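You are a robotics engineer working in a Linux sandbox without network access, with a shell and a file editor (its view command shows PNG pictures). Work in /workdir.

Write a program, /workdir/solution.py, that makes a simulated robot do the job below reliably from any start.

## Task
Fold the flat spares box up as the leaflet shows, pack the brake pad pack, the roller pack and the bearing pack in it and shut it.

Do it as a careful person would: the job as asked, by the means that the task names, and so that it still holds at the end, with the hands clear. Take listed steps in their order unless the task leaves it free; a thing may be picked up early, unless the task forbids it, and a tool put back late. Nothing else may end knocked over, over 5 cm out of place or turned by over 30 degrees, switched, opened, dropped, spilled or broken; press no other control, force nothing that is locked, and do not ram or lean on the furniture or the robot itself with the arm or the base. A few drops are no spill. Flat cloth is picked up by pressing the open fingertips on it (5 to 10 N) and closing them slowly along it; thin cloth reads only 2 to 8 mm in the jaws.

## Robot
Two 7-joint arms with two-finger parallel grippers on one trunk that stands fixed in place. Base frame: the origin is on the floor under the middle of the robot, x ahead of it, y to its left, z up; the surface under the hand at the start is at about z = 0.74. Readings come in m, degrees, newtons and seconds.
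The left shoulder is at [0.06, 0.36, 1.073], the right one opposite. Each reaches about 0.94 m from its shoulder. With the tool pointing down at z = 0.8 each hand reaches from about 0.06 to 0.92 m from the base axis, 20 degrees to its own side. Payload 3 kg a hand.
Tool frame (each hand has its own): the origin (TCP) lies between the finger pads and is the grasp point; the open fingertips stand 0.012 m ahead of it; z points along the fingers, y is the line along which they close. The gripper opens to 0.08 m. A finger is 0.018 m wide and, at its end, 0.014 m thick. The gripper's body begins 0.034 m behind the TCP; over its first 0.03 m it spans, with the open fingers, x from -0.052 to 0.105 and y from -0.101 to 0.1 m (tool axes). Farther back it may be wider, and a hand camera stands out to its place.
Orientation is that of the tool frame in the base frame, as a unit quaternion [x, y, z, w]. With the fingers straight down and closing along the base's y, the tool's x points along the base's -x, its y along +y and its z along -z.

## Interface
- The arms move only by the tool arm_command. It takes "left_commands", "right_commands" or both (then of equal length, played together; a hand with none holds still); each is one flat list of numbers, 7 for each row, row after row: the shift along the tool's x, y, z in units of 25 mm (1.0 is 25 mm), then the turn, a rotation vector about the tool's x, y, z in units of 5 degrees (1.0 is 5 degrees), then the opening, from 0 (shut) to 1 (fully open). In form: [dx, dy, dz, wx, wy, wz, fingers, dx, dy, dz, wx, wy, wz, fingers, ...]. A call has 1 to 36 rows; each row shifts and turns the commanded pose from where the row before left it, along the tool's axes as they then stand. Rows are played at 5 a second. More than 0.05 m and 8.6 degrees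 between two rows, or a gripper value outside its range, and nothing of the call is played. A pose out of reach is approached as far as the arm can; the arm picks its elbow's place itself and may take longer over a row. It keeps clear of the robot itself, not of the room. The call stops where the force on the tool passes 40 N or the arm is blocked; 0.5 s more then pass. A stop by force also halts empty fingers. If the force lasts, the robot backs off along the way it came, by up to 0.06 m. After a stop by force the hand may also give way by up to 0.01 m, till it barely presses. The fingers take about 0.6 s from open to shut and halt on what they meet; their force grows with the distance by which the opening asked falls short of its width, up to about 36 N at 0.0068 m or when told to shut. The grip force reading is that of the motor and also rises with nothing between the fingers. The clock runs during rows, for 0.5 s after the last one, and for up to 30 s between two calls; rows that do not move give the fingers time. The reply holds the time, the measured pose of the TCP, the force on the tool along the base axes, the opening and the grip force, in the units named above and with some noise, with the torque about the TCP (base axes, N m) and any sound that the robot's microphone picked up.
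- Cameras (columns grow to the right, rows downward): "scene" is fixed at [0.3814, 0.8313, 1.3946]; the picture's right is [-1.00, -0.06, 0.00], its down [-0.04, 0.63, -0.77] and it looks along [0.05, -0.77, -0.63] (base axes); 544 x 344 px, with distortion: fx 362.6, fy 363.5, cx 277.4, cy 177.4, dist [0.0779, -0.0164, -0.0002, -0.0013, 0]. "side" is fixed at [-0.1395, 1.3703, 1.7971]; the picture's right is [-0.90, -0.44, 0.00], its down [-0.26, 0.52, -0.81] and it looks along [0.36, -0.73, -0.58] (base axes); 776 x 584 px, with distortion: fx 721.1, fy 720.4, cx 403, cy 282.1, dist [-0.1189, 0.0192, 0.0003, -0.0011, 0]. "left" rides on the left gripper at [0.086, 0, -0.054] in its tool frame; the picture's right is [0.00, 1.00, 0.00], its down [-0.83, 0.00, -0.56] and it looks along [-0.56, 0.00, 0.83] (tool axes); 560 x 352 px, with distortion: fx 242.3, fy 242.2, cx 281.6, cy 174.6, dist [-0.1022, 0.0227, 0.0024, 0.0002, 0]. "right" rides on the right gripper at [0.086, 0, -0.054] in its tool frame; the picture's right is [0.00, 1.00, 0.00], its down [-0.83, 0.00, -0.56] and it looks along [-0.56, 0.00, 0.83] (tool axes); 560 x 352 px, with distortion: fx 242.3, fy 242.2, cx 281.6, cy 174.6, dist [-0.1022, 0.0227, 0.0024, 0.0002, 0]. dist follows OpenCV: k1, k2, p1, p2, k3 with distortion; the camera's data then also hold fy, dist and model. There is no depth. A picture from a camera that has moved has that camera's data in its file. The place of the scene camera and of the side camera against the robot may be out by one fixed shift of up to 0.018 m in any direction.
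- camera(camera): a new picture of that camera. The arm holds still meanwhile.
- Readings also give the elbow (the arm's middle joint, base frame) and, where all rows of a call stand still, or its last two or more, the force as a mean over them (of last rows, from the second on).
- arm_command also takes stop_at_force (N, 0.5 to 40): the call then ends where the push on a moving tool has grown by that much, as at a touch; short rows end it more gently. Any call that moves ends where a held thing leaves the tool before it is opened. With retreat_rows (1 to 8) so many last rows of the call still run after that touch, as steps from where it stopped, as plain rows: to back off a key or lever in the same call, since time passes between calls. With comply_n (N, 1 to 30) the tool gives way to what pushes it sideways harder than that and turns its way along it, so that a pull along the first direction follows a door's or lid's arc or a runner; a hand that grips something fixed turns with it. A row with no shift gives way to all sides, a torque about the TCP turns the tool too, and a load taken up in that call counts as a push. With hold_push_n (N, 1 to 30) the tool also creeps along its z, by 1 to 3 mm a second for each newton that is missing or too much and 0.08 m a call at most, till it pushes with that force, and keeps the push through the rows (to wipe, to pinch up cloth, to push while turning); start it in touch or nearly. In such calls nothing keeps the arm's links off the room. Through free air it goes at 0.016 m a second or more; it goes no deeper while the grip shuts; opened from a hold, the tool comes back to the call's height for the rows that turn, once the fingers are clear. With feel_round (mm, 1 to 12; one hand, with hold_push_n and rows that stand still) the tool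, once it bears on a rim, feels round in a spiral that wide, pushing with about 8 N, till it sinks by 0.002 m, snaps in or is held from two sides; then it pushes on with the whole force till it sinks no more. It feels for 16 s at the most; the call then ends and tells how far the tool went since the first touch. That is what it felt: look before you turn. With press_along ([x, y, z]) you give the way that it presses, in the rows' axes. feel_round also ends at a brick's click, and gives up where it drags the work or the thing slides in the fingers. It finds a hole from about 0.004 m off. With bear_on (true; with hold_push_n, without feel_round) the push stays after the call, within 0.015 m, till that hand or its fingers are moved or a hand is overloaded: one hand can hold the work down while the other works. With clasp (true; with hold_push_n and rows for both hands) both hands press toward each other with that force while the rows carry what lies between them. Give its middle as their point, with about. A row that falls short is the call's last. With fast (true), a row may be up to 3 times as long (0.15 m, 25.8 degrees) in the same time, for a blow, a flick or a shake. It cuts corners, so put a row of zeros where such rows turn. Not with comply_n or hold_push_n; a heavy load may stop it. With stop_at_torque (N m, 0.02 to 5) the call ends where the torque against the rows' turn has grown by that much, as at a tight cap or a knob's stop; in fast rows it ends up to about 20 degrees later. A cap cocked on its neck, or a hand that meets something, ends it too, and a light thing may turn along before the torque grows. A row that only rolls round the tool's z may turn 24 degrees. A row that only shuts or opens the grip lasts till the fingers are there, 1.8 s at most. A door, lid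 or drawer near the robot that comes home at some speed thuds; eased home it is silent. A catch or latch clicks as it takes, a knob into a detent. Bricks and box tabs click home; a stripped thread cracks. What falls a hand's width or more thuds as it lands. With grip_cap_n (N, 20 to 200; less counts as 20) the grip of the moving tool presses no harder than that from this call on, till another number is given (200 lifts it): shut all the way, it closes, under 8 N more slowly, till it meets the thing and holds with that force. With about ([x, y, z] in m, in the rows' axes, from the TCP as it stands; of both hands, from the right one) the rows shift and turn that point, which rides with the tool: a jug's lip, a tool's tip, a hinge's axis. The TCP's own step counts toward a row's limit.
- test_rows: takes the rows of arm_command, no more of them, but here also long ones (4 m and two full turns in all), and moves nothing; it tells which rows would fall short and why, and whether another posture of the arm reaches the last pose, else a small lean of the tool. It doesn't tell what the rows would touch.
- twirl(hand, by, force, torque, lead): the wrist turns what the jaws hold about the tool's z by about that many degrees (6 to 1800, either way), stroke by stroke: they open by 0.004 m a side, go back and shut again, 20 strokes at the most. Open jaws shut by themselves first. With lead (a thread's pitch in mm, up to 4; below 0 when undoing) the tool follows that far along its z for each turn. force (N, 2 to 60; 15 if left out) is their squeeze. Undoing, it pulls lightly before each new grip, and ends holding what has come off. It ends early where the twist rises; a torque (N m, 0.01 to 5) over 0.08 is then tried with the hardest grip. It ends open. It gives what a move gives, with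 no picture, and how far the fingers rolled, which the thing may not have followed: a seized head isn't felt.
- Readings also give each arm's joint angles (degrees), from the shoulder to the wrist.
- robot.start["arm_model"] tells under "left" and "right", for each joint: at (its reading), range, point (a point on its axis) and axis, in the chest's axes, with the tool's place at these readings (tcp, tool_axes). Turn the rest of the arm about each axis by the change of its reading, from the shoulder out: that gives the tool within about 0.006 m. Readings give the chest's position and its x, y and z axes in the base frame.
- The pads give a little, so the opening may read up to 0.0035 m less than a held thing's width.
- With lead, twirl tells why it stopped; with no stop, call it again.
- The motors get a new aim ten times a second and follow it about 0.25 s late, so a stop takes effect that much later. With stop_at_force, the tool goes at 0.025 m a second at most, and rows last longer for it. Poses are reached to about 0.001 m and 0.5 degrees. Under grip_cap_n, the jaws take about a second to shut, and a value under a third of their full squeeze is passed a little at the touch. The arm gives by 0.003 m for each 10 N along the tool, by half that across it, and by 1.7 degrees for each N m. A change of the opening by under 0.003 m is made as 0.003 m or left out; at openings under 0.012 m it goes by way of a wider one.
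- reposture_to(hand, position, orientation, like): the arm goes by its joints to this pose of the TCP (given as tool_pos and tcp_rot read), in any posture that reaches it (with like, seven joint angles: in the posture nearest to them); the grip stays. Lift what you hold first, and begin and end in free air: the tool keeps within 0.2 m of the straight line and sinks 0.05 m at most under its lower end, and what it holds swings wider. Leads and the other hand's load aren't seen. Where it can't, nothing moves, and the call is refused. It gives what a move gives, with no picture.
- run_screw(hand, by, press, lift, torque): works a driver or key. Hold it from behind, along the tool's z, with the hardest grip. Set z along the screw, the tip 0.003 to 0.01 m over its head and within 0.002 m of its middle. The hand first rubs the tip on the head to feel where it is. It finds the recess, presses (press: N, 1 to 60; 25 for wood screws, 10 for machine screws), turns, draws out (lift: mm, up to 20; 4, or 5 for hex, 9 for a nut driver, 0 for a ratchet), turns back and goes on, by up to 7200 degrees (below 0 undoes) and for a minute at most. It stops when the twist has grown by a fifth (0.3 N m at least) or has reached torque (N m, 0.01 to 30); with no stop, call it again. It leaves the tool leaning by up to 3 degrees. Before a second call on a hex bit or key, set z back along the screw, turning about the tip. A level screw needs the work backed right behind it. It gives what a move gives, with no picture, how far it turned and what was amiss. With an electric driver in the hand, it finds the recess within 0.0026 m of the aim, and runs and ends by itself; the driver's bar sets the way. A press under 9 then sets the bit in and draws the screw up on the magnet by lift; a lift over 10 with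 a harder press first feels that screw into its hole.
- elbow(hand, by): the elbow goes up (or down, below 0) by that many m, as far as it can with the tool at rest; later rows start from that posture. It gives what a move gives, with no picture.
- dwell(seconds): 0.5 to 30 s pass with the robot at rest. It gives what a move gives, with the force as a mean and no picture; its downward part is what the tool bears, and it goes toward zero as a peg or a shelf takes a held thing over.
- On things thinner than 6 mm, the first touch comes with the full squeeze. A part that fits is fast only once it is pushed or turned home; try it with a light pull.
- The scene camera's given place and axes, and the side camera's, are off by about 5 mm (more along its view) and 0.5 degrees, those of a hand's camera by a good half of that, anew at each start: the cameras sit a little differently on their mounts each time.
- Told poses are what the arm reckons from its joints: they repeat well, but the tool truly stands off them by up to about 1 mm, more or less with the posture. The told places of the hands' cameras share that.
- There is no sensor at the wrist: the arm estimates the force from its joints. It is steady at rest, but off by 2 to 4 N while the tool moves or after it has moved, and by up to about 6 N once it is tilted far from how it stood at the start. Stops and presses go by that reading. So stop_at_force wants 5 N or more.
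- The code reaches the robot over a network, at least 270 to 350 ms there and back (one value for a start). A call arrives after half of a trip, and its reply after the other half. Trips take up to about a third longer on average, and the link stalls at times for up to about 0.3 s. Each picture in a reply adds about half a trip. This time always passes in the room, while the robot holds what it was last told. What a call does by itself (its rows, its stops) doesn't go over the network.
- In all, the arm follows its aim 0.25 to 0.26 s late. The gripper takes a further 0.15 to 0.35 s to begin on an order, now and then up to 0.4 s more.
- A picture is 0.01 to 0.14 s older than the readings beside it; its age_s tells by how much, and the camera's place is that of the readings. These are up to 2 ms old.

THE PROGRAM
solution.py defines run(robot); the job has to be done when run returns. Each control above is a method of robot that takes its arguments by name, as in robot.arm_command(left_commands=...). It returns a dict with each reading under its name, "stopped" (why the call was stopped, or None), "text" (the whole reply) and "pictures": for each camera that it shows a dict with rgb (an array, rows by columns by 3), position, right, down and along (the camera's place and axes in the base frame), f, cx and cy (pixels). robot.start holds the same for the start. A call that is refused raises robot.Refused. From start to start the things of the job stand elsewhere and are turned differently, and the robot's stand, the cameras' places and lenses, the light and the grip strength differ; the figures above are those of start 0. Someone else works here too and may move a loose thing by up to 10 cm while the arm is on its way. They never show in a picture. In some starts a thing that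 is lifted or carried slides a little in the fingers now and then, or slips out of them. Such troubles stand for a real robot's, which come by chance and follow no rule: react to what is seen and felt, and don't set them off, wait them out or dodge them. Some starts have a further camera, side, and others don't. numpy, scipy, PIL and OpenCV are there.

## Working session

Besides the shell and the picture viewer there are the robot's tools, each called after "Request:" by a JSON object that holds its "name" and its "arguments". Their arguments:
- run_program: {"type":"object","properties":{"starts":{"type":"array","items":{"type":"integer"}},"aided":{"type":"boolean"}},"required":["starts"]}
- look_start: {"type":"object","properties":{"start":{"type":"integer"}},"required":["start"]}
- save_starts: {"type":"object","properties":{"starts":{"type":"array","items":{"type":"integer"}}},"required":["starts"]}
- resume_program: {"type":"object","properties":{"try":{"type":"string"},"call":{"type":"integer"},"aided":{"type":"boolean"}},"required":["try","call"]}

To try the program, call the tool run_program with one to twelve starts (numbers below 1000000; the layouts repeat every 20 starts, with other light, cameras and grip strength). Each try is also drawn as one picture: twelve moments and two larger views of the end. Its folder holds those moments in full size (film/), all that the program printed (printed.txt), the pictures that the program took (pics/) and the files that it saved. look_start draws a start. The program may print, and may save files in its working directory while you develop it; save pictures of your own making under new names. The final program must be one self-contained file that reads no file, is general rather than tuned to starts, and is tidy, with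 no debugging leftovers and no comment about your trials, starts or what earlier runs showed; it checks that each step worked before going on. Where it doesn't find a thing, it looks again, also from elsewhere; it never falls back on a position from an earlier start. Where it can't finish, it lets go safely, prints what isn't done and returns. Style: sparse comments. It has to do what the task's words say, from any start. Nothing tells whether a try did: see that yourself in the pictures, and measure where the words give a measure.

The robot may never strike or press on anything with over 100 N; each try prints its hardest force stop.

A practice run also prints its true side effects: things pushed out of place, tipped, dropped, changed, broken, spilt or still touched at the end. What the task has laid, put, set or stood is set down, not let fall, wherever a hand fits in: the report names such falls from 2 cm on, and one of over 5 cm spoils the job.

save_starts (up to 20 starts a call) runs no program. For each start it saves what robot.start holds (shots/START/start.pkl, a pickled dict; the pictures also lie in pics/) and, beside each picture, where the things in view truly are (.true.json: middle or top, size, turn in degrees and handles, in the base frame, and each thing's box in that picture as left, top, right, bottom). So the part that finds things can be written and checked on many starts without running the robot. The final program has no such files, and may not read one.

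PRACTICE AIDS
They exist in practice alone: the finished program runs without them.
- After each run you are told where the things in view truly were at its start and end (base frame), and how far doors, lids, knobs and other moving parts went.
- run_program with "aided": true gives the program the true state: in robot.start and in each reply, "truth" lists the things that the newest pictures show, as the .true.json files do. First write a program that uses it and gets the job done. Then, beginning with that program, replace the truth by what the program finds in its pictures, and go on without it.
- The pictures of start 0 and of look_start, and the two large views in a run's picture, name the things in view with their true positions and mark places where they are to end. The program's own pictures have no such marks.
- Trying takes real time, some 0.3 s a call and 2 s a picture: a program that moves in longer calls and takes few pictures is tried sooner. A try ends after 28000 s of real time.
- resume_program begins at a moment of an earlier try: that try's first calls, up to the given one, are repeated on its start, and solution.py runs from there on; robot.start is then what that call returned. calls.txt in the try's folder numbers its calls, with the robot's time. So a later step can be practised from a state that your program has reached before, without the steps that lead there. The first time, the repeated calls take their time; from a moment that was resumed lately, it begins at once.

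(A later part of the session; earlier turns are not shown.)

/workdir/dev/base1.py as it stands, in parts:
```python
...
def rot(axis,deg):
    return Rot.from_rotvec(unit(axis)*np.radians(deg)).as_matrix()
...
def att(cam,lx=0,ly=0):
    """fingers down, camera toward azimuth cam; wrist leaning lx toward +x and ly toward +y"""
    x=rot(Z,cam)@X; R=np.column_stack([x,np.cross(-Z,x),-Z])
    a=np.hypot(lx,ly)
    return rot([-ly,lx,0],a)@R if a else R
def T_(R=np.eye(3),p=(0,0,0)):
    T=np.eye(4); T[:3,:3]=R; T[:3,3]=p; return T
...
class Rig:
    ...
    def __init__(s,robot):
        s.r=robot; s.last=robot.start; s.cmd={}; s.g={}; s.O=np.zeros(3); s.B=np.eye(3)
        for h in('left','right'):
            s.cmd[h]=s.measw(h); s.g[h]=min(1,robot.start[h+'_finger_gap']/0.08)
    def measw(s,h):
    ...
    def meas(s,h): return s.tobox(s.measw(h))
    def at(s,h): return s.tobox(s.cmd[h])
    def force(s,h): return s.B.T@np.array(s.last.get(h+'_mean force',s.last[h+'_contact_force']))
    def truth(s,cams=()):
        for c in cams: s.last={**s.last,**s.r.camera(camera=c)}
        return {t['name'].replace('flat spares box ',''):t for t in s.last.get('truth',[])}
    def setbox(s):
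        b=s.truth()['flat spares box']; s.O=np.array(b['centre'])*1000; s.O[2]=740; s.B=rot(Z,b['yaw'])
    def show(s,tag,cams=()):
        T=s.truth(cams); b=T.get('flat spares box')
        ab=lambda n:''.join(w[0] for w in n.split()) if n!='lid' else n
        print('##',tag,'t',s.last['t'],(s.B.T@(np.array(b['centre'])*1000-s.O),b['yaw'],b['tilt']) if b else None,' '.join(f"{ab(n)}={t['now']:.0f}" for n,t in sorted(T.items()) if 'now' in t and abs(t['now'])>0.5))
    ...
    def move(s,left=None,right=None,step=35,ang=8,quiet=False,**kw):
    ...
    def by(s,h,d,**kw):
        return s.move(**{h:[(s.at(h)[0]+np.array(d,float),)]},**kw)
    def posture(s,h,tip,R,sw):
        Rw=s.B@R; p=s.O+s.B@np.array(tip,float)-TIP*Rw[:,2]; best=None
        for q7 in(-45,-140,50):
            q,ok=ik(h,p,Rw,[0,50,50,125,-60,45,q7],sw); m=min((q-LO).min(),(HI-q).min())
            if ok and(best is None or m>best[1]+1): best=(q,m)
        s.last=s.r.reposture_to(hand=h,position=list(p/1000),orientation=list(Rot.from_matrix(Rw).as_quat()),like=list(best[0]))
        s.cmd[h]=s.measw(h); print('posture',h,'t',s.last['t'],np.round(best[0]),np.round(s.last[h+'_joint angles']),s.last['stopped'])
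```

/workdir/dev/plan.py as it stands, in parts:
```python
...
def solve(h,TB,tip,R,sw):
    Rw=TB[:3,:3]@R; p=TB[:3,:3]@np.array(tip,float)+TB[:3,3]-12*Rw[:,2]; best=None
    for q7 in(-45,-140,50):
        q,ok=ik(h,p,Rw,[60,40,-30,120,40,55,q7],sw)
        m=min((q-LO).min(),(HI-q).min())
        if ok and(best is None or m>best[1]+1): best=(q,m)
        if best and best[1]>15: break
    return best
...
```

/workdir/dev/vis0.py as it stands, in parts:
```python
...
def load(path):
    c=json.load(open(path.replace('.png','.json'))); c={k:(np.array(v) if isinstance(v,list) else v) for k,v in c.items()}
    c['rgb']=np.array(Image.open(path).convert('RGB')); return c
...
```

View /tmp/a.png

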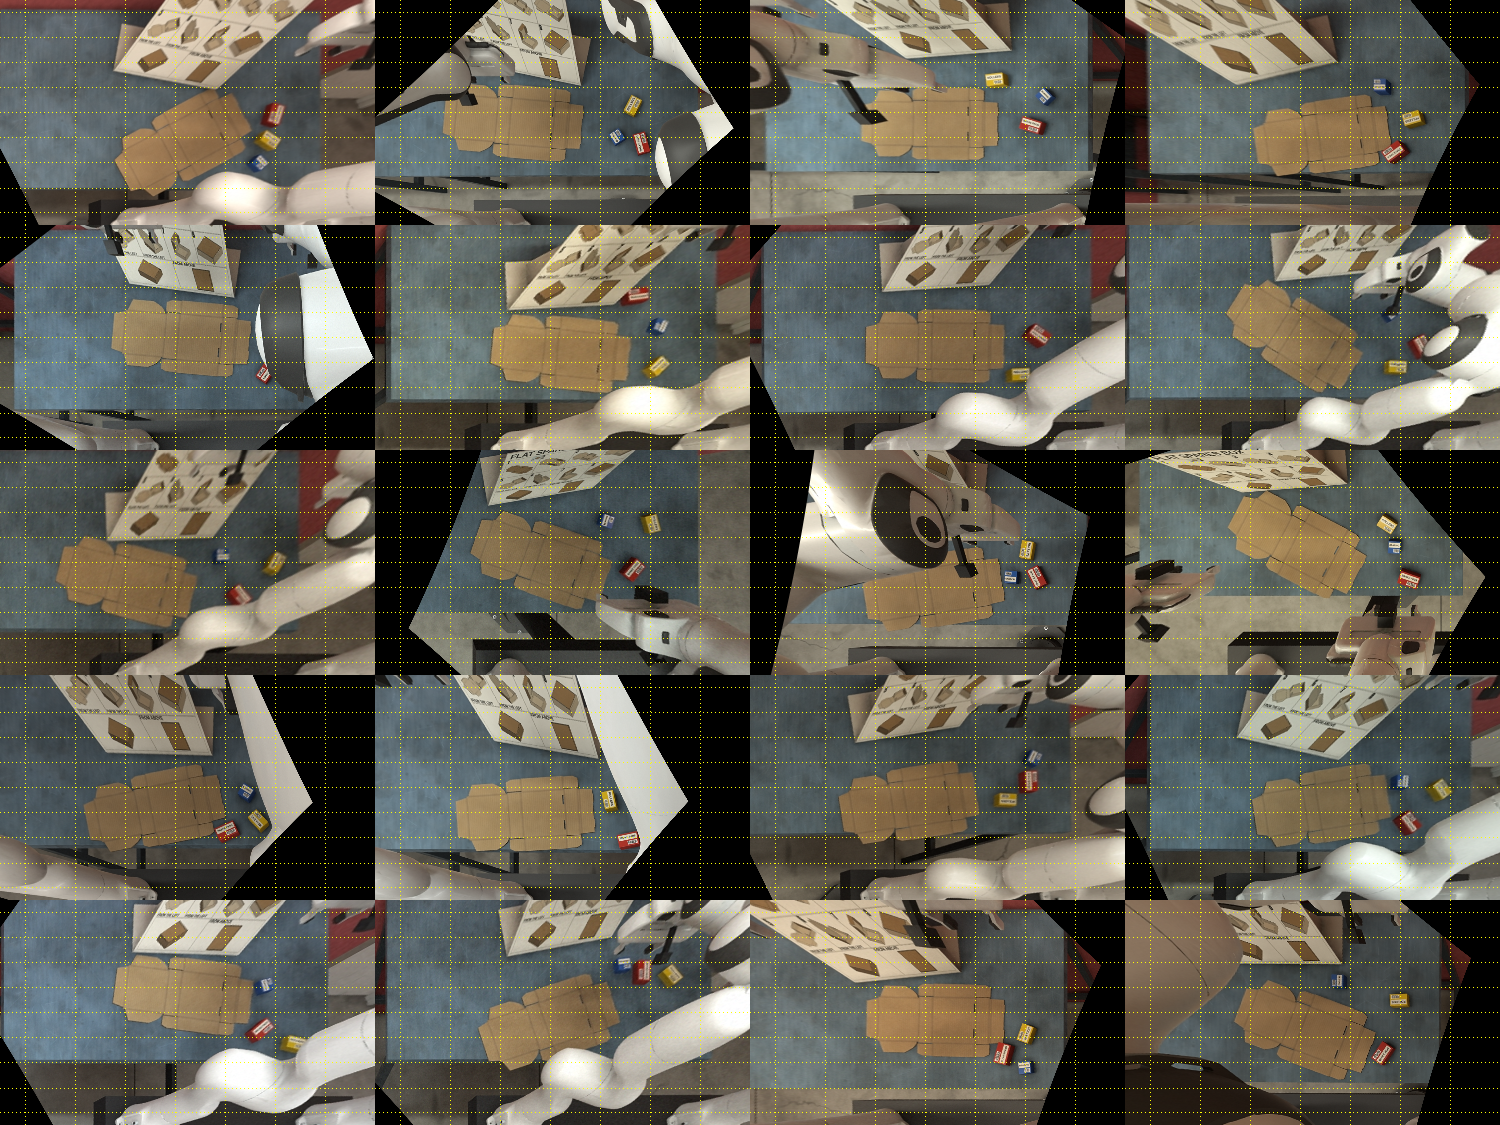

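```bash
cd /workdir; sed -n '/^def run/,$p' runs/009_start2/solution.py; head -20 runs/009_start2/printed.txt | cut -c1-200; sed -n '/^def run/,$p' runs/010_start2/solution.py; cat runs/010_start2/printed.txt | cut -c1-200 | tail -22; python3 - <<'E'
import json
for n in range(20):
    T={}
    for c in('side','scene','left','right'):
        d=json.load(open(f'shots/{n}/pics/000_{c}.true.json'))
        for t in (d if isinstance(d,list) else d.get('things',[])): T[t['name']]=t
    f=lambda k:(' '.join('%4d'%(1000*v) for v in T[k]['centre'][:2])+' %4d'%T[k]['yaw']) if k in T else '      -       '
    print('%2d'%n,'|'.join(f(k) for k in('flat spares box','leaflet','brake pad pack','roller pack','bearing pack')),T['flat spares box'].get('size'))
E
```

```text
def run(robot):
    g=Rig(robot); g.setbox()
    y=-40; R0=att(-90,-1.2,0); gap=72
    xc=-149+gap/2
    g.move(left=[([20,260,200],att(90,0,0),1)],right=[([-100,-150,200],R0,gap/80),([xc,y,60],),([xc,y,8],)],quiet=True)
    for h in('left','right'):
        g.last=robot.elbow(hand=h,by=-0.15); print(g.last[h+'_elbow'],g.last[h+'_joint angles'])
    g.by('right',[0,0,-10],step=2,stop_at_force=5)
    g.by('right',[0,0,0.7]); g.by('right',[6,0,0],step=2)
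    g.move(right=[(None,)]*6,hold_push_n=20)
    g.move(right=[(None,None,(gap-3.2)/80)]*4)
    g.show('edge'); print(g.last['right_grip_force'])
    p0=g.at('right')[0]
    piv=p0+np.array([34+12,0,0])
    def pose(phi,gp):
        Q=rot(Y,phi)
        return (piv+Q@np.array([-gp/2-12,0,0])+[0,0,-3],Q@R0,gp/80)
    for phi,gp in [(5,68.5),(10,68.5),(15,68.5),(20,65),(25,65),(30,62)]:
        g.move(right=[pose(phi,gp),(None,),(None,)],step=3,ang=3); g.show(phi); print(g.last['right_grip_force'])
    if g.truth(['scene'])['left side']['now']<15: return
    g.move(right=[(None,None,1),(g.at('right')[0]+[-15,0,25],),([-130,y,80],R0)],step=5); g.show('released')
    g.last=robot.dwell(seconds=5); g.show('later')
    y=-55
    g.move(left=[([20,60,100],),([20,60,12],)],right=[([-170,y,60],att(-90,0,-10),0),([-170,y,4],),])
    g.by('left',[0,0,-14],step=2,stop_at_force=6,quiet=True)
    g.move(left=[(None,)]*6,hold_push_n=15,bear_on=True)
    for x,z in [(-150,8),(-135,15),(-125,25),(-107,35),(-92,35),(-80,30),(-70,20)]:
        g.move(right=[([x,y,z],),(None,),(None,)],step=5); g.show('push')
        g.move(right=[([-165,y,z+5 if z>10 else z],),(None,)],step=8,quiet=True); g.show('  released')
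        g.last=robot.dwell(seconds=3); g.show('  later')
[0.0861, 0.6339, 1.2501] [78.3, -59.2, -78.1, 146.5, -63.0, 70.8, -47.5]
[0.3771, -0.3591, 1.153] [-13.7, 69.6, 67.2, 126.0, -86.8, 60.5, 18.8]
r t 12.2 at [-113.6  -40.2    2.4] err [-0.6 -0.2  4.4] [-0.1 -0.1 -0.1] F [ 0.5  1.3 -0.7] gap 72.0 q [-13  70  66 126 -87  60  19]
r t 13.2 at [-113.4  -40.5    3.4] err [ 0.3 -0.3  0.3] [0.2 0.2 0. ] F [ 1.1  0.7 -1.7] gap 72.0 q [-13  70  66 126 -87  60  19]
r t 14.6 at [-107.1  -40.5    3.6] err [ 0.6 -0.3  0.5] [0.2 0.2 0. ] F [0.8 0.8 0. ] gap 72.0 q [-13  70  66 125 -87  60  18]
r t 16.6 at [-107.   -40.2    1.6] err [ 0.6  0.  -1.5] [ 0.2 -0.5 -0.2] F [-0.8 -4.4 18. ] gap 72.0 q [-13  69  66 125 -87  60  19]
r t 18.2 at [-106.9  -40.1    1.6] err [ 0.2  0.1 -0. ] [0.1 0.1 0. ] F [-1.1 -4.1 18.3] gap 71.5 q [-13  69  66 125 -87  60  19]
## edge t 18.2 (array([1., 0., 1.]), 0.0, 0) 
7.7
r t 19.9 at [-106.7  -40.1    4.4] err [0.4 0.  1.8] [ 0.1 -1.4  0. ] F [-2.9 -7.6 21.6] gap 71.2 q [-14  71  67 124 -83  60  14]
## 5 t 19.9 (array([1., 1., 1.]), 0.0, 0) ls=6
6.9
r t 21.5 at [-105.9  -39.6    8. ] err [0.6 0.5 1.4] [-0.1 -1.5  0. ] F [-2.4 -7.4 20.6] gap 70.7 q [-15  72  68 122 -78  61  10]
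## 10 t 21.5 (array([1., 1., 1.]), 0.0, 0) ls=13
6.2
r t 23.1 at [-105.   -39.7   11.5] err [0.7 0.5 0.9] [-0.  -1.4  0.1] F [-1.5 -6.6 21.2] gap 70.2 q [-16  74  68 121 -73  62   5]
## 15 t 23.1 (array([1., 1., 1.]), 0.0, 0) ls=20
3.6
r t 24.7 at [-101.5  -39.4   14.7] err [1.4 0.8 0.9] [ 0.3 -1.   0.1] F [ 1.6 -5.2 22. ] gap 63.7 q [-17  78  70 118 -69  64   1]
## 20 t 24.7 (array([1., 1., 1.]), 0.0, 0) ls=4
def run(robot):
    g=Rig(robot); g.setbox()
    y=-40; R0=att(-90,-1.8,0); gap=72
    xc=-149+gap/2
    g.move(left=[([20,260,200],att(90,0,0),1)],right=[([-100,-150,200],R0,gap/80),([xc,y,60],),([xc,y,8],)],quiet=True)
    for h in('left','right'):
        g.last=robot.elbow(hand=h,by=-0.12)
    for rep in range(3):
        g.move(right=[([xc,y,60],R0,gap/80),([xc,y,8],)],quiet=True) if rep else 0
        g.by('right',[0,0,-10],step=2,stop_at_force=5,quiet=True)
        g.by('right',[0,0,0.7],quiet=True); g.by('right',[6,0,0],step=2,quiet=True)
        g.move(right=[(None,)]*6,hold_push_n=20,quiet=True)
        g.move(right=[(None,None,(gap-5)/80)]*3)
        g.show('edge'); print(g.last['right_grip_force'])
        p0=g.at('right')[0]
        piv=p0+np.array([35+12,0,0])
        def pose(phi,gp):
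            Q=rot(Y,phi)
            return (piv+Q@np.array([-gp/2-13.5,0,0])+[0,0,-2],Q@R0,gp/80)
        g.move(right=[pose(phi,gp) for phi,gp in [(5,67),(10,67),(15,66),(20,64),(25,63),(30,60)]],step=10,ang=6); g.show('up'); print(g.last['right_grip_force'])
        g.last=robot.dwell(seconds=2); g.show('later')
        g.move(right=[(None,None,1),(g.at('right')[0]+[-15,0,25],),([-130,y,80],R0)],step=10,quiet=True); g.show('released')
        g.last=robot.dwell(seconds=3); g.show('later'); g.setbox()
        if g.truth()['left side']['now']>15: break
    else: return
    y=-55
    g.move(left=[([20,60,100],),([20,60,12],)],right=[([-170,y,60],att(-90,0,-10),0),([-170,y,4],),])
    g.by('left',[0,0,-14],step=2,stop_at_force=6,quiet=True)
    g.move(left=[(None,)]*6,hold_push_n=15,bear_on=True)
    for x,z in [(-150,8),(-135,15),(-125,25),(-107,35),(-92,35),(-80,30),(-70,20)]:
        g.move(right=[([x,y,z],),(None,),(None,)],step=5); g.show('push')
        g.move(right=[([-165,y,z+5 if z>10 else z],),(None,)],step=8,quiet=True); g.show('  released')
        g.last=robot.dwell(seconds=3); g.show('  later')
0.0
## later t 23.4 (array([5. , 1.1, 1. ]), 0.0, 0) ls=1
## released t 27.6 (array([9. , 1.2, 1. ]), 0.0, 0) ls=1
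## later t 31.4 (array([9. , 1.2, 1. ]), 0.0, 0) ls=1
r t 40.8 at [-107.4  -40.3    1.8] err [-0.3  0.2  0. ] [ 0.1 -0.1  0. ] F [-4.7 -1.1 21.5] gap 70.2 q [122  62 -60 125  79  49 -81]
## edge t 40.8 (array([1., 1., 1.]), 0.0, 0) 
9.6
r t 42.8 at [-97.6 -39.5  21.2] err [ 0.2  1.  -0.3] [ 0.1 -0.8  0.2] F [-5.7 -4.1 20.4] gap 60.3 q [100  57 -57 111  68  78 -83]
## up t 42.8 (array([5., 1., 1.]), 0.0, 0) ls=1
0.0
## later t 45.7 (array([5., 1., 1.]), 0.0, 0) ls=1
## released t 49.4 (array([8., 2., 2.]), 1.0, 0) ls=1
## later t 53.2 (array([8., 2., 2.]), 1.0, 0) ls=1
r t 62.4 at [-106.6  -39.8    1.9] err [-0.1  0.1 -0. ] [-0.  -0.   0.3] F [-6.6 -2.6 21.8] gap 71.0 q [119  60 -58 124  77  47 -82]
## edge t 62.4 (array([ 2., -0.,  1.]), 1.0, 0) 
12.6
r t 64.9 at [-96.4 -39.3  20.4] err [ 0.8  0.6 -1.2] [-0.1 -0.8  0.4] F [-4.1 -2.8 22.3] gap 57.2 q [ 98  57 -55 109  66  78 -83]
## up t 64.9 (array([5. , 0.9, 1. ]), 1.0, 0) ls=1
0.0
## later t 67.7 (array([5. , 0.9, 1. ]), 1.0, 0) ls=1
## released t 71.9 (array([10. ,  1.8,  1. ]), 2.0, 0) ls=1
## later t 75.7 (array([10. ,  1.8,  1. ]), 2.0, 0) ls=1
 0  424  101   28| 738  221 -100| 500 -187  162| 398 -166 -122| 308 -127 -135 [0.183, 0.173, 0.003]
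 1  468  262   -5| 751  251 -102| 381 -174   15| 529 -141  -27| 407  -78   32 [0.183, 0.173, 0.003]
 2  449  109   -1| 822   70  -86| 438 -238 -107| 619  -97  -84| 553 -288 -136 [0.183, 0.173, 0.003]
 3  412   55    7| 751  285  -78| 333 -180  125| 462 -253  105| 593 -128   89 [0.183, 0.173, 0.003]
 4  491  104   -5| 776  161  -98| 353 -164  145| 375 -283 -162| 473 -189 -166 [0.183, 0.173, 0.003]
 5  439  104   -6| 721  184  -87| 663 -103   98| 383 -188  -46| 543 -196  156 [0.183, 0.173, 0.003]
 6  466  101   -1| 790  177  -87| 499 -216   54| 345 -142  -88| 258 -203  -64 [0.183, 0.173, 0.003]
 7  466  185  -32|      -       | 453 -246   30| 372 -147  -93| 587 -130  125 [0.183, 0.173, 0.003]
 8  433  325  -14| 713  267  -88| 382  -42 -139| 515 -186  -29| 544   27   91 [0.183, 0.173, 0.003]
 9  503  165  -19|      -       | 490 -122  -41| 671 -195 -165| 681  -19  -18 [0.183, 0.173, 0.003]
10  407   83   10| 823  163  -95| 447 -259   27| 554 -220  171| 447 -158   86 [0.183, 0.173, 0.003]
11  538  150  -28| 890  227  -86| 437 -236 -109| 652 -150 -123| 563 -179  -94 [0.183, 0.173, 0.003]
12  414  204   11| 715  253  -92| 306  -18  -65| 348 -141   43| 459  -95 -122 [0.183, 0.173, 0.003]
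13  402  223    4| 749  195  -99| 291 -120  -78| 446  -44 -167| 475 -149 -132 [0.183, 0.173, 0.003]
14  435  184    8| 795  275  -81| 504 -212    2| 432 -120   87| 597 -230  -26 [0.183, 0.173, 0.003]
15  442   39    9| 754  231 -102| 362 -223   39| 494 -350   38| 524 -194  177 [0.183, 0.173, 0.003]
16  562  112   -7| 827  174  -92| 419 -108  -50| 365 -242 -104| 594 -128   16 [0.183, 0.173, 0.003]
17  474  135   18|      -       | 646 -158  177| 632 -271 -142| 676  -81  -84 [0.183, 0.173, 0.003]
18  482   86   -1| 748  276  -84| 347 -121  165| 425 -210  160| 293 -207  -84 [0.183, 0.173, 0.003]
19  398  117  -20| 779  248  -90| 326 -133  146| 535 -196   93| 610   44  178 [0.183, 0.173, 0.003]
```

```bash
cd /workdir; cat > /tmp/e.py <<'E'
def pry(g,h,name,c,o,L,cam,d=3.,sq=3.2,top=26,stepwise=False,t0=2.0):
    c=np.array([*c,0.]); o=np.array([*o,0.]); gap=L+d
    def A(phi): return att(cam,*(o[:2]*(t0-phi)))
    p=c+o*(L+4-gap/2)
    g.move(**{h:[(p+[0,0,40],A(0),gap/80),(p+[0,0,8],)]},quiet=True)
    g.by(h,[0,0,-10],step=2,stop_at_force=5,quiet=True); z0=g.meas(h)[0][2]
    p=g.at(h)[0]+[0,0,0.5]
    g.move(**{h:[(p,),(p-o*6,)]},step=2,quiet=True); z1=g.meas(h)[0][2]
    p=g.at(h)[0]+[0,0,-7]
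    g.move(**{h:[(p,),(None,),(None,None,(gap-sq)/80),(None,),(None,),(None,)]},step=3,quiet=True)
    rep=lambda tag:print(name,tag,'gap-cmd %.1f'%(g.last[h+'_finger_gap']*1000-gap+sq),'grip',g.last[h+'_grip_force'],'F',g.force(h),'z %.1f'%g.meas(h)[0][2],'now',g.truth()[name]['now'])
    print('z0 %.1f z1 %.1f'%(z0,z1)); rep('pinch')
    W=gap/2+12; piv=p-o*W
    def pose(phi): return (piv+W*(o*np.cos(np.radians(phi))+Z*np.sin(np.radians(phi))),A(phi))
    for a,b in (zip(range(0,top,7),[*range(7,top,7),top]) if stepwise else [(0,top)]):
        g.move(**{h:[pose(f) for f in np.linspace(a,b,int((b-a)/2.4)+2)[1:]]},quiet=True); rep(b)
    g.move(**{h:[(g.at(h)[0]+[0,0,8]+o*2,None,min(1,(gap+14)/80)),(None,),(None,),(g.at(h)[0]+[0,0,40]+o*5,A(0))]},quiet=True); g.show('released'); g.setbox()
def run(robot):
    g=Rig(robot); g.setbox()
    g.posture('left',[0,250,200],att(90,0,0),50); g.posture('right',[-100,-100,200],att(-90,0,0),40)
    pry(g,'right','left side',(-91.5,0),(-1,0),53.5,-90,stepwise=True)
    g.move(right=[([-100,-100,100],att(-90))],quiet=True)
    pry(g,'left','left lid wing',(-87.5,230),(-1,0),45.5,90)
    g.move(left=[([0,250,70],)],quiet=True)
    pry(g,'left','right lid wing',(87.5,230),(1,0),45.5,90,sq=4.2)
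    g.move(left=[([0,250,100],att(90))],quiet=True)
    pry(g,'right','right side',(91.5,0),(1,0),53.5,-90)
    g.move(right=[([0,-100,100],att(-90)),([0,-150,100],att(0))],quiet=True)
    pry(g,'right','inner wall',(0,-146.5),(0,-1),52,0,d=12)
    g.move(right=[([0,-150,100],att(0))],left=[([0,300,100],att(0))],quiet=True)
    pry(g,'left','lid flap',(0,303.5),(0,1),45,0)
    g.move(left=[([0,300,100],att(0))],quiet=True)
    g.last=robot.dwell(seconds=10); g.show('later')
E
cat dev/base1.py /tmp/e.py > solution.py
```

```text
(no output)
```

Request:
{"name": "run_program", "arguments": {"starts": [2], "aided": true}}

```text
start 2: the program ran to its end; ended at 116 s after 48 calls; force stops 0; side effects: none; picture: runs/013_start2/film.png
truly, at the start (base frame, m): flat spares box middle [0.449, 0.109, 0.741], turned -1.0 degrees; brake pad pack middle [0.438, -0.238, 0.75], turned -107.0 degrees; flat spares box inside top [0.449, 0.111, 0.743], turned -1.0 degrees; roller pack middle [0.619, -0.097, 0.75], turned -84.0 degrees; bearing pack middle [0.553, -0.288, 0.749], turned -136.0 degrees; leaflet middle [0.822, 0.07, 0.873], turned -86.0 degrees; flat spares box right side middle [0.568, 0.108, 0.741], turned to 0.0 degrees (shut 90.0, open 0.0); flat spares box right back ear middle [0.569, 0.221, 0.741], turned to 0.0 degrees (shut 90.0, open 0.0); flat spares box right front ear middle [0.566, -0.004, 0.741], turned to -0.0 degrees (shut 90.0, open 0.0); flat spares box right lid wing middle [0.559, 0.333, 0.741], turned to 0.0 degrees (shut 90.0, open 0.0); flat spares box inner wall middle [0.448, -0.063, 0.741], turned to -0.0 degrees (shut 90.0, open 0.0); flat spares box back wall middle [0.451, 0.223, 0.741], turned to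 -0.0 degrees (shut 90.0, open 0.0); flat spares box wall top middle [0.448, -0.034, 0.741], turned to -0.0 degrees (shut 90.0, open 0.0); flat spares box front wall middle [0.448, -0.004, 0.741], turned to -0.0 degrees (shut 90.0, open 0.0); flat spares box lid middle [0.452, 0.331, 0.741], turned to 0.0 degrees (shut 90.0, open 0.0); flat spares box left front ear middle [0.33, -0.002, 0.741], turned to -0.0 degrees (shut 90.0, open 0.0)
truly, at the end (base frame, m): flat spares box middle [0.449, 0.111, 0.742], turned 0.0 degrees; brake pad pack middle [0.438, -0.238, 0.75], turned -107.0 degrees; flat spares box inside top [0.449, 0.113, 0.743], turned 0.0 degrees; roller pack middle [0.619, -0.097, 0.75], turned -84.0 degrees; bearing pack middle [0.553, -0.288, 0.749], turned -136.0 degrees; flat spares box wall top middle [0.449, -0.032, 0.742], turned to 0.3 degrees (shut 90.0, open 0.0); flat spares box inner wall middle [0.449, -0.061, 0.742], turned to 0.1 degrees (shut 90.0, open 0.0); flat spares box front wall middle [0.449, -0.002, 0.742], turned to -0.0 degrees (shut 90.0, open 0.0); flat spares box lid flap middle [0.448, 0.436, 0.742], turned to 0.1 degrees (shut 90.0, open 0.0); flat spares box lid middle [0.448, 0.333, 0.741], turned to 0.0 degrees (shut 90.0, open 0.0); flat spares box left front ear middle [0.331, -0.001, 0.743], turned to -0.0 degrees (shut 90.0, open 0.0); flat spares box right front ear middle [0.567, -0.001, 0.742], turned to 0.1 degrees (shut 90.0, open 0.0); flat spares box right lid wing middle [0.556, 0.336, 0.742], turned to 0.1 degrees (shut 90.0, open 0.0); flat spares box left lid wing middle [0.341, 0.336, 0.742], turned to 0.1 degrees (shut 90.0, open 0.0); flat spares box left side middle [0.33, 0.111, 0.743], turned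 to 2.2 degrees (shut 90.0, open 0.0); flat spares box right side middle [0.567, 0.112, 0.742], turned to 0.1 degrees (shut 90.0, open 0.0)
truly, parts that move: flat spares box right side turns from 90 (shut) to 0 (open) degrees: 0 at the start, 0 to 0.1 on the way, 0.1 at the end; flat spares box right back ear turns from 90 (shut) to 0 (open) degrees: 0 at the start, 0 to 0.1 on the way, 0.1 at the end; flat spares box right front ear turns from 90 (shut) to 0 (open) degrees: -0 at the start, -0 to 0.1 on the way, 0.1 at the end; flat spares box right lid wing turns from 90 (shut) to 0 (open) degrees: 0 at the start, -0.2 to 0.1 on the way, 0.1 at the end; flat spares box inner wall turns from 90 (shut) to 0 (open) degrees: -0 at the start, -0.1 to 0.1 on the way, 0.1 at the end; flat spares box back wall turns from 90 (shut) to 0 (open) degrees: -0 at the start, -0 to 0.1 on the way, -0 at the end; flat spares box wall top turns from 90 (shut) to 0 (open) degrees: -0 at the start, -0 to 0.3 on the way, 0.3 at the end; flat spares box front wall turns from 90 (shut) to 0 (open) degrees: -0 at the start, -0 to 0.1 on the way, -0 at the end
posture left t 4.3 [-107.   50.  106.  151.  -56.   63.  -50.] [-107.   51.  106.  151.  -56.   63.  -50.] None
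posture right t 7.9 [-41.  39.  95. 138. -49.  57.  -2.] [-41.  38.  95. 138. -48.  56.  -3.] None
z0 2.1 z1 2.4
left side pinch gap-cmd 2.3 grip 8.7 F [-1.9 -4.8 14.6] z 1.9 now 0.0
left side 7 gap-cmd 1.8 grip 6.0 F [-1.8 -3.2 10.9] z 5.4 now 7.3
left side 14 gap-cmd 1.3 grip 4.8 F [-1.5 -1.6 11.5] z 9.7 now 15.0
left side 21 gap-cmd -0.8 grip 0.0 F [-0.5 -1.9 10. ] z 14.5 now 2.0
left side 26 gap-cmd -1.0 grip 0.1 F [ 0.3 -2.3 11.4] z 17.5 now 2.0
## released t 23.9 (array([7. , 1.1, 2. ]), 0.0, 0) ls=2
z0 58.1 z1 59.6
left lid wing pinch gap-cmd -0.3 grip 0.2 F [-0.4  0.6 -0.2] z 52.6 now 0.0
left lid wing 26 gap-cmd -0.3 grip 0.2 F [ 0.7 -0.3 -0.9] z 68.5 now 0.0
## released t 40.0 (array([0., 0., 2.]), 0.0, 0) ls=2
z0 5.8 z1 6.4
right lid wing pinch gap-cmd -0.4 grip 0.0 F [-2.4  1.4 14. ] z 3.8 now -0.2
right lid wing 26 gap-cmd -0.6 grip 0.1 F [ 0.5 -2.1  4.7] z 17.5 now 0.1
## released t 55.5 (array([-2., -1.,  2.]), 1.0, 0) ls=2
z0 2.3 z1 2.3
right side pinch gap-cmd 1.0 grip 5.1 F [-1.2 -2.8 11.4] z 1.8 now 0.0
right side 26 gap-cmd -1.3 grip 0.1 F [0.2 0.3 9.3] z 18.0 now 0.0
## released t 71.1 (array([-5. ,  1.1,  1. ]), 0.0, 0) 
z0 1.9 z1 2.2
inner wall pinch gap-cmd 2.9 grip 8.4 F [-1.5 -4.5 15.7] z 1.8 now -0.1
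inner wall 26 gap-cmd -0.7 grip 0.1 F [ 2.4 -1.1 11.8] z 19.0 now 0.1
## released t 88.0 (array([-1.,  6.,  2.]), 0.0, 0) 
z0 5.2 z1 6.1
lid flap pinch gap-cmd -0.1 grip 0.0 F [-3.   1.5 12.7] z 4.1 now -0.2
lid flap 26 gap-cmd -0.6 grip 0.1 F [0.9 2.  3.5] z 17.8 now 0.1
## released t 103.8 (array([ 1., -5.,  2.]), 0.0, 0) ls=2
## later t 115.8 (array([0., 0., 2.]), 0.0, 0) ls=2
```

```bash
cd /workdir; cat > /tmp/e.py <<'E'
def pry(g,h,name,c,o,L,cam,al=25,d=3.,sq=4.2,top=22,stepwise=False,F=22):
    c=np.array([*c,0.]); o=np.array([*o,0.]); gap=L+d; W=gap/2+9
    R0=att(cam,*(-(rot(Z,cam)@X)[:2]*al)); ax=np.cross(o,Z)
    A=lambda phi:rot(ax,phi)@R0
    def tips(pose):
        p,R=pose; y=R[:,1]*np.sign(R[:,1]@o); q=p-8.5*R[:,0]*np.sign(al)
        return (q+W*y)[2],(q-W*y)[2]
    def pose(s,zo,zi):
        phi=np.degrees(np.arcsin((zo-zi)/2/W)); R=A(phi); p=c+o*s
        return p+Z*(zo-tips((p,R))[0]),R
    s=L+4-gap/2
    g.move(**{h:[(c+o*s+[0,0,45],A(0),gap/80),pose(s,8,6)]},quiet=True)
    g.move(**{h:[(None,)]*4},hold_push_n=8,quiet=True); Li=tips(g.meas(h))[1]
    g.move(**{h:[pose(s,Li-1,Li+5),(None,)]},quiet=True)
    g.move(**{h:[(None,)]*4},hold_push_n=8,quiet=True); Lo=tips(g.meas(h))[0]
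    g.move(**{h:[pose(s,Lo+0.3,Li+3),pose(s-6,Lo+0.3,Li+3)]},step=2,quiet=True); n=np.array(tips(g.meas(h)))-[Lo,Li]
    s-=6
    p,R=pose(s,Lo-0.264*F-0.1,Li-0.336*F)
    g.move(**{h:[(p,R),(None,),(None,None,(gap-sq)/80),(None,),(None,),(None,)]},step=3,quiet=True)
    rep=lambda tag:print(name,tag,'gap-cmd %.1f'%(g.last[h+'_finger_gap']*1000-gap+sq),'grip',g.last[h+'_grip_force'],'F',g.force(h),'z',np.array(tips(g.meas(h)))-[Lo,Li],'now',g.truth()[name]['now'])
    print('Li %.1f Lo %.1f'%(Li,Lo),'nudge',n); rep('pinch')
    piv=p-o*W-8.5*R[:,0]*np.sign(al)+Z*0.3*F
    def roll(phi):
        Q=rot(ax,phi); return (piv+Q@(p+Z*0.3*F-piv)-Z*0.3*F,Q@R)
    for a,b in (zip(range(0,top,7),[*range(7,top,7),top]) if stepwise else [(0,top)]):
        g.move(**{h:[roll(f) for f in np.linspace(a,b,int((b-a)/2.4)+2)[1:]]},quiet=True); rep(b)
    g.move(**{h:[(g.at(h)[0]+[0,0,8]+o*2,None,min(1,(gap+14)/80)),(None,),(None,),(g.at(h)[0]+[0,0,40]+o*5,A(0))]},quiet=True); g.show('released'); g.setbox()
def run(robot):
    g=Rig(robot); g.setbox()
    g.posture('left',[0,450,250],att(0,0,0),50); g.posture('right',[-100,-100,200],att(90,0,0),40)
    pry(g,'right','left side',(-91.5,0),(-1,0),53.5,90,stepwise=True,top=21)
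    pry(g,'right','right side',(91.5,0),(1,0),53.5,90)
    g.move(right=[([0,-100,100],att(90)),([0,-150,100],att(0))],quiet=True)
    pry(g,'right','inner wall',(0,-146.5),(0,-1),52,0,d=12)
    g.move(right=[([0,-250,200],att(0))],left=[([0,300,100],att(-90))],quiet=True)
    pry(g,'left','left lid wing',(-87.5,230),(-1,0),45.5,-90,sq=5.5)
    pry(g,'left','right lid wing',(87.5,230),(1,0),45.5,-90,sq=3.2)
    g.move(left=[([0,300,100],att(0))],quiet=True)
    pry(g,'left','lid flap',(0,303.5),(0,1),45,0,sq=7)
E
cat dev/base1.py /tmp/e.py > solution.py
```

```text
(no output)
```

Request:
{"name": "run_program", "arguments": {"starts": [2], "aided": true}}

```text
start 2: the program crashed; ended at 75 s after 36 calls; force stops 0; side effects: none; picture: runs/014_start2/film.png
truly, at the start (base frame, m): flat spares box middle [0.449, 0.109, 0.741], turned -1.0 degrees; brake pad pack middle [0.438, -0.238, 0.75], turned -107.0 degrees; flat spares box inside top [0.449, 0.111, 0.743], turned -1.0 degrees; roller pack middle [0.619, -0.097, 0.75], turned -84.0 degrees; bearing pack middle [0.553, -0.288, 0.749], turned -136.0 degrees; leaflet middle [0.822, 0.07, 0.873], turned -86.0 degrees; flat spares box right side middle [0.568, 0.108, 0.741], turned to 0.0 degrees (shut 90.0, open 0.0); flat spares box right back ear middle [0.569, 0.221, 0.741], turned to 0.0 degrees (shut 90.0, open 0.0); flat spares box right front ear middle [0.566, -0.004, 0.741], turned to -0.0 degrees (shut 90.0, open 0.0); flat spares box right lid wing middle [0.559, 0.333, 0.741], turned to 0.0 degrees (shut 90.0, open 0.0); flat spares box inner wall middle [0.448, -0.063, 0.741], turned to -0.0 degrees (shut 90.0, open 0.0); flat spares box back wall middle [0.451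, 0.223, 0.741], turned to -0.0 degrees (shut 90.0, open 0.0); flat spares box wall top middle [0.448, -0.034, 0.741], turned to -0.0 degrees (shut 90.0, open 0.0); flat spares box front wall middle [0.448, -0.004, 0.741], turned to -0.0 degrees (shut 90.0, open 0.0); flat spares box lid middle [0.452, 0.331, 0.741], turned to 0.0 degrees (shut 90.0, open 0.0); flat spares box left front ear middle [0.33, -0.002, 0.741], turned to -0.0 degrees (shut 90.0, open 0.0)
truly, at the end (base frame, m): flat spares box middle [0.449, 0.119, 0.742], turned 0.0 degrees; brake pad pack middle [0.438, -0.238, 0.75], turned -107.0 degrees; flat spares box inside top [0.449, 0.121, 0.743], turned 0.0 degrees; roller pack middle [0.619, -0.097, 0.75], turned -84.0 degrees; bearing pack middle [0.553, -0.288, 0.749], turned -136.0 degrees; flat spares box lid flap middle [0.451, 0.444, 0.741], turned to 0.0 degrees (shut 90.0, open 0.0); flat spares box lid middle [0.45, 0.34, 0.741], turned to 0.0 degrees (shut 90.0, open 0.0); flat spares box left lid wing middle [0.343, 0.344, 0.742], turned to 0.1 degrees (shut 90.0, open 0.0); flat spares box right lid wing middle [0.558, 0.343, 0.742], turned to 0.1 degrees (shut 90.0, open 0.0); flat spares box inner wall middle [0.447, -0.054, 0.742], turned to -0.2 degrees (shut 90.0, open 0.0); flat spares box wall top middle [0.448, -0.024, 0.742], turned to 0.5 degrees (shut 90.0, open 0.0); flat spares box back wall middle [0.45, 0.232, 0.741], turned to -0.0 degrees (shut 90.0, open 0.0); flat spares box front wall middle [0.448, 0.006, 0.742], turned to -0.0 degrees (shut 90.0, open 0.0); flat spares box left back ear middle [0.332, 0.232, 0.743], turned to 0.0 degrees (shut 90.0, open 0.0); flat spares box right front ear middle [0.566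, 0.005, 0.743], turned to 0.1 degrees (shut 90.0, open 0.0); flat spares box right back ear middle [0.568, 0.231, 0.743], turned to 0.1 degrees (shut 90.0, open 0.0)
truly, parts that move: flat spares box right side turns from 90 (shut) to 0 (open) degrees: 0 at the start, 0 to 3.4 on the way, 3.4 at the end; flat spares box right back ear turns from 90 (shut) to 0 (open) degrees: 0 at the start, 0 to 0.1 on the way, 0.1 at the end; flat spares box right front ear turns from 90 (shut) to 0 (open) degrees: -0 at the start, -0 to 0.1 on the way, 0.1 at the end; flat spares box right lid wing turns from 90 (shut) to 0 (open) degrees: 0 at the start, 0 to 0.1 on the way, 0.1 at the end; flat spares box inner wall turns from 90 (shut) to 0 (open) degrees: -0 at the start, -0.3 to 13.2 on the way, -0.2 at the end; flat spares box back wall turns from 90 (shut) to 0 (open) degrees: -0 at the start, -0 to 0.1 on the way, -0 at the end; flat spares box wall top turns from 90 (shut) to 0 (open) degrees: -0 at the start, -0 to 14.1 on the way, 0.5 at the end; flat spares box front wall turns from 90 (shut) to 0 (open) degrees: -0 at the start, -0.1 to 0.1 on the way, -0 at the end
posture left t 5.5 [-127.   49.  107.  140.  -51.   69. -170.] [-127.   49.  107.  140.  -51.   69. -170.] None
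posture right t 11.1 [ -41.   39.   95.  138.  -49.   57. -182.] [ -40.   40.   94.  138.  -50.   58. -181.] None
Li 3.0 Lo 0.6 nudge [0.1 2.4]
left side pinch gap-cmd 3.6 grip 9.5 F [-5.  -2.4 23.7] z [-0.1 -0.2] now 0.2
left side 7 gap-cmd 3.1 grip 8.4 F [-0.9 -0.7 19.4] z [ 8.2 -0.7] now 7.7
left side 14 gap-cmd 2.8 grip 7.8 F [-3.9 -0.9 18.8] z [15.9 -1.2] now 14.9
left side 21 gap-cmd -0.6 grip 0.0 F [ 0.9 -0.9 17.6] z [25.  -1.5] now 4.0
## released t 28.8 (array([6. , 0.1, 1. ]), 0.0, 0) ls=4
Li 3.0 Lo 0.6 nudge [-0.1  2.6]
right side pinch gap-cmd 3.1 grip 9.5 F [ 4.1 -1.6 19.8] z [-0.1  0.1] now 0.1
right side 22 gap-cmd -1.1 grip 0.0 F [ 4.3 -0.5 15.6] z [25.8 -1.9] now 3.3
## released t 45.1 (array([-7.,  1.,  1.]), -1.0, 0) ls=4 rs=3
Li 2.9 Lo 0.4 nudge [0.2 2. ]
inner wall pinch gap-cmd 1.8 grip 8.1 F [-2.4 -5.1 21.8] z [0.1 0.3] now -0.3
inner wall 22 gap-cmd -0.0 grip 2.2 F [-0.8 -5.5 16.4] z [28.3 -1.5] now 13.2
## released t 64.5 (array([0.8, 9. , 2. ]), 0.0, 0) ls=4 rs=3
Traceback (most recent call last):
  File "solution.py", line 146, in run
    pry(g,'left','left lid wing',(-87.5,230),(-1,0),45.5,-90,sq=5.5)
    ~~~^^^^^^^^^^^^^^^^^^^^^^^^^^^^^^^^^^^^^^^^^^^^^^^^^^^^^^^^^^^^^
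  File "solution.py", line 126, in pry
    g.move(**{h:[pose(s,Lo+0.3,Li+3),pose(s-6,Lo+0.3,Li+3)]},step=2,quiet=True); n=np.array(tips(g.meas(h)))-[Lo,Li]
    ~~~~~~^^^^^^^^^^^^^^^^^^^^^^^^^^^^^^^^^^^^^^^^^^^^^^^^^^^^^^^^^^^^^^^^^^^^^
  File "solution.py", line 93, in move
    s.last=s.r.arm_command(**a,**kw)
           ~~~~~~~~~~~~~~~^^^^^^^^^^
Refused: row 1 steps farther than a row can; nothing moved
```

```bash
cd /workdir; cat runs/014_start2/calls.txt | tail -8 | cut -c1-250; cat > /tmp/t.py <<'E'
import sys; sys.path.insert(0,'/workdir/dev')
from plan import *
TB=T_(np.eye(3),[449,119,740])
for cam,ly in((-90,25),(90,0),(90,-22),(0,0),(180,0)):
  for sw in(0,30,50,70):
    b=solve('left',TB,[-110,230,0],att(cam,0,ly),sw)
    print(cam,ly,sw,None if b is None else (np.round(b[0]).astype(int),round(b[1])))
E
python3 /tmp/t.py
```

```text
28 62.5 s arm_command
29 64.5 s arm_command
30 67.8 s arm_command
31 69.3 s arm_command
32 70.9 s arm_command
33 71.9 s arm_command
34 73.5 s arm_command
35 75.0 s arm_command
-90 25 0 (array([ -1,  16,   0, 161,  83,  25,   7]), 13)
-90 25 30 None
-90 25 50 None
-90 25 70 None
90 0 0 (array([  21,   20,    0,  160,   91,    0, -160]), 14)
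90 0 30 (array([-77,  35,  53, 162, -98,  28, -20]), 12)
90 0 50 (array([ -93,   52,   63,  163, -102,   46,  -25]), 11)
90 0 70 (array([-103,   69,   66,  164, -108,   63,  -29]), 10)
90 -22 0 (array([  3,  16,   0, 161, -80,  22,  -8]), 13)
90 -22 30 (array([-63,  33,  59, 161, -94,  50,  -6]), 13)
90 -22 50 (array([ -76,   51,   68,  161, -101,   68,   -8]), 13)
90 -22 70 (array([ -85,   69,   70,  162, -108,   86,  -12]), 12)
0 0 0 (array([ 21,  20,   0, 160,  91,   0, 110]), 9)
0 0 30 (array([ -77,   35,   53,  162,  -98,   28, -110]), 12)
0 0 50 (array([ -93,   52,   63,  163, -102,   46, -115]), 11)
0 0 70 (array([-103,   69,   66,  164, -108,   63, -119]), 10)
180 0 0 (array([ 21,  20,   0, 160,  91,   0, -70]), 14)
180 0 30 (array([-77,  35,  53, 162, -98,  28,  70]), 12)
180 0 50 (array([ -93,   52,   63,  163, -102,   46,   65]), 11)
180 0 70 (array([-103,   69,   66,  164, -108,   63,   61]), 10)
```

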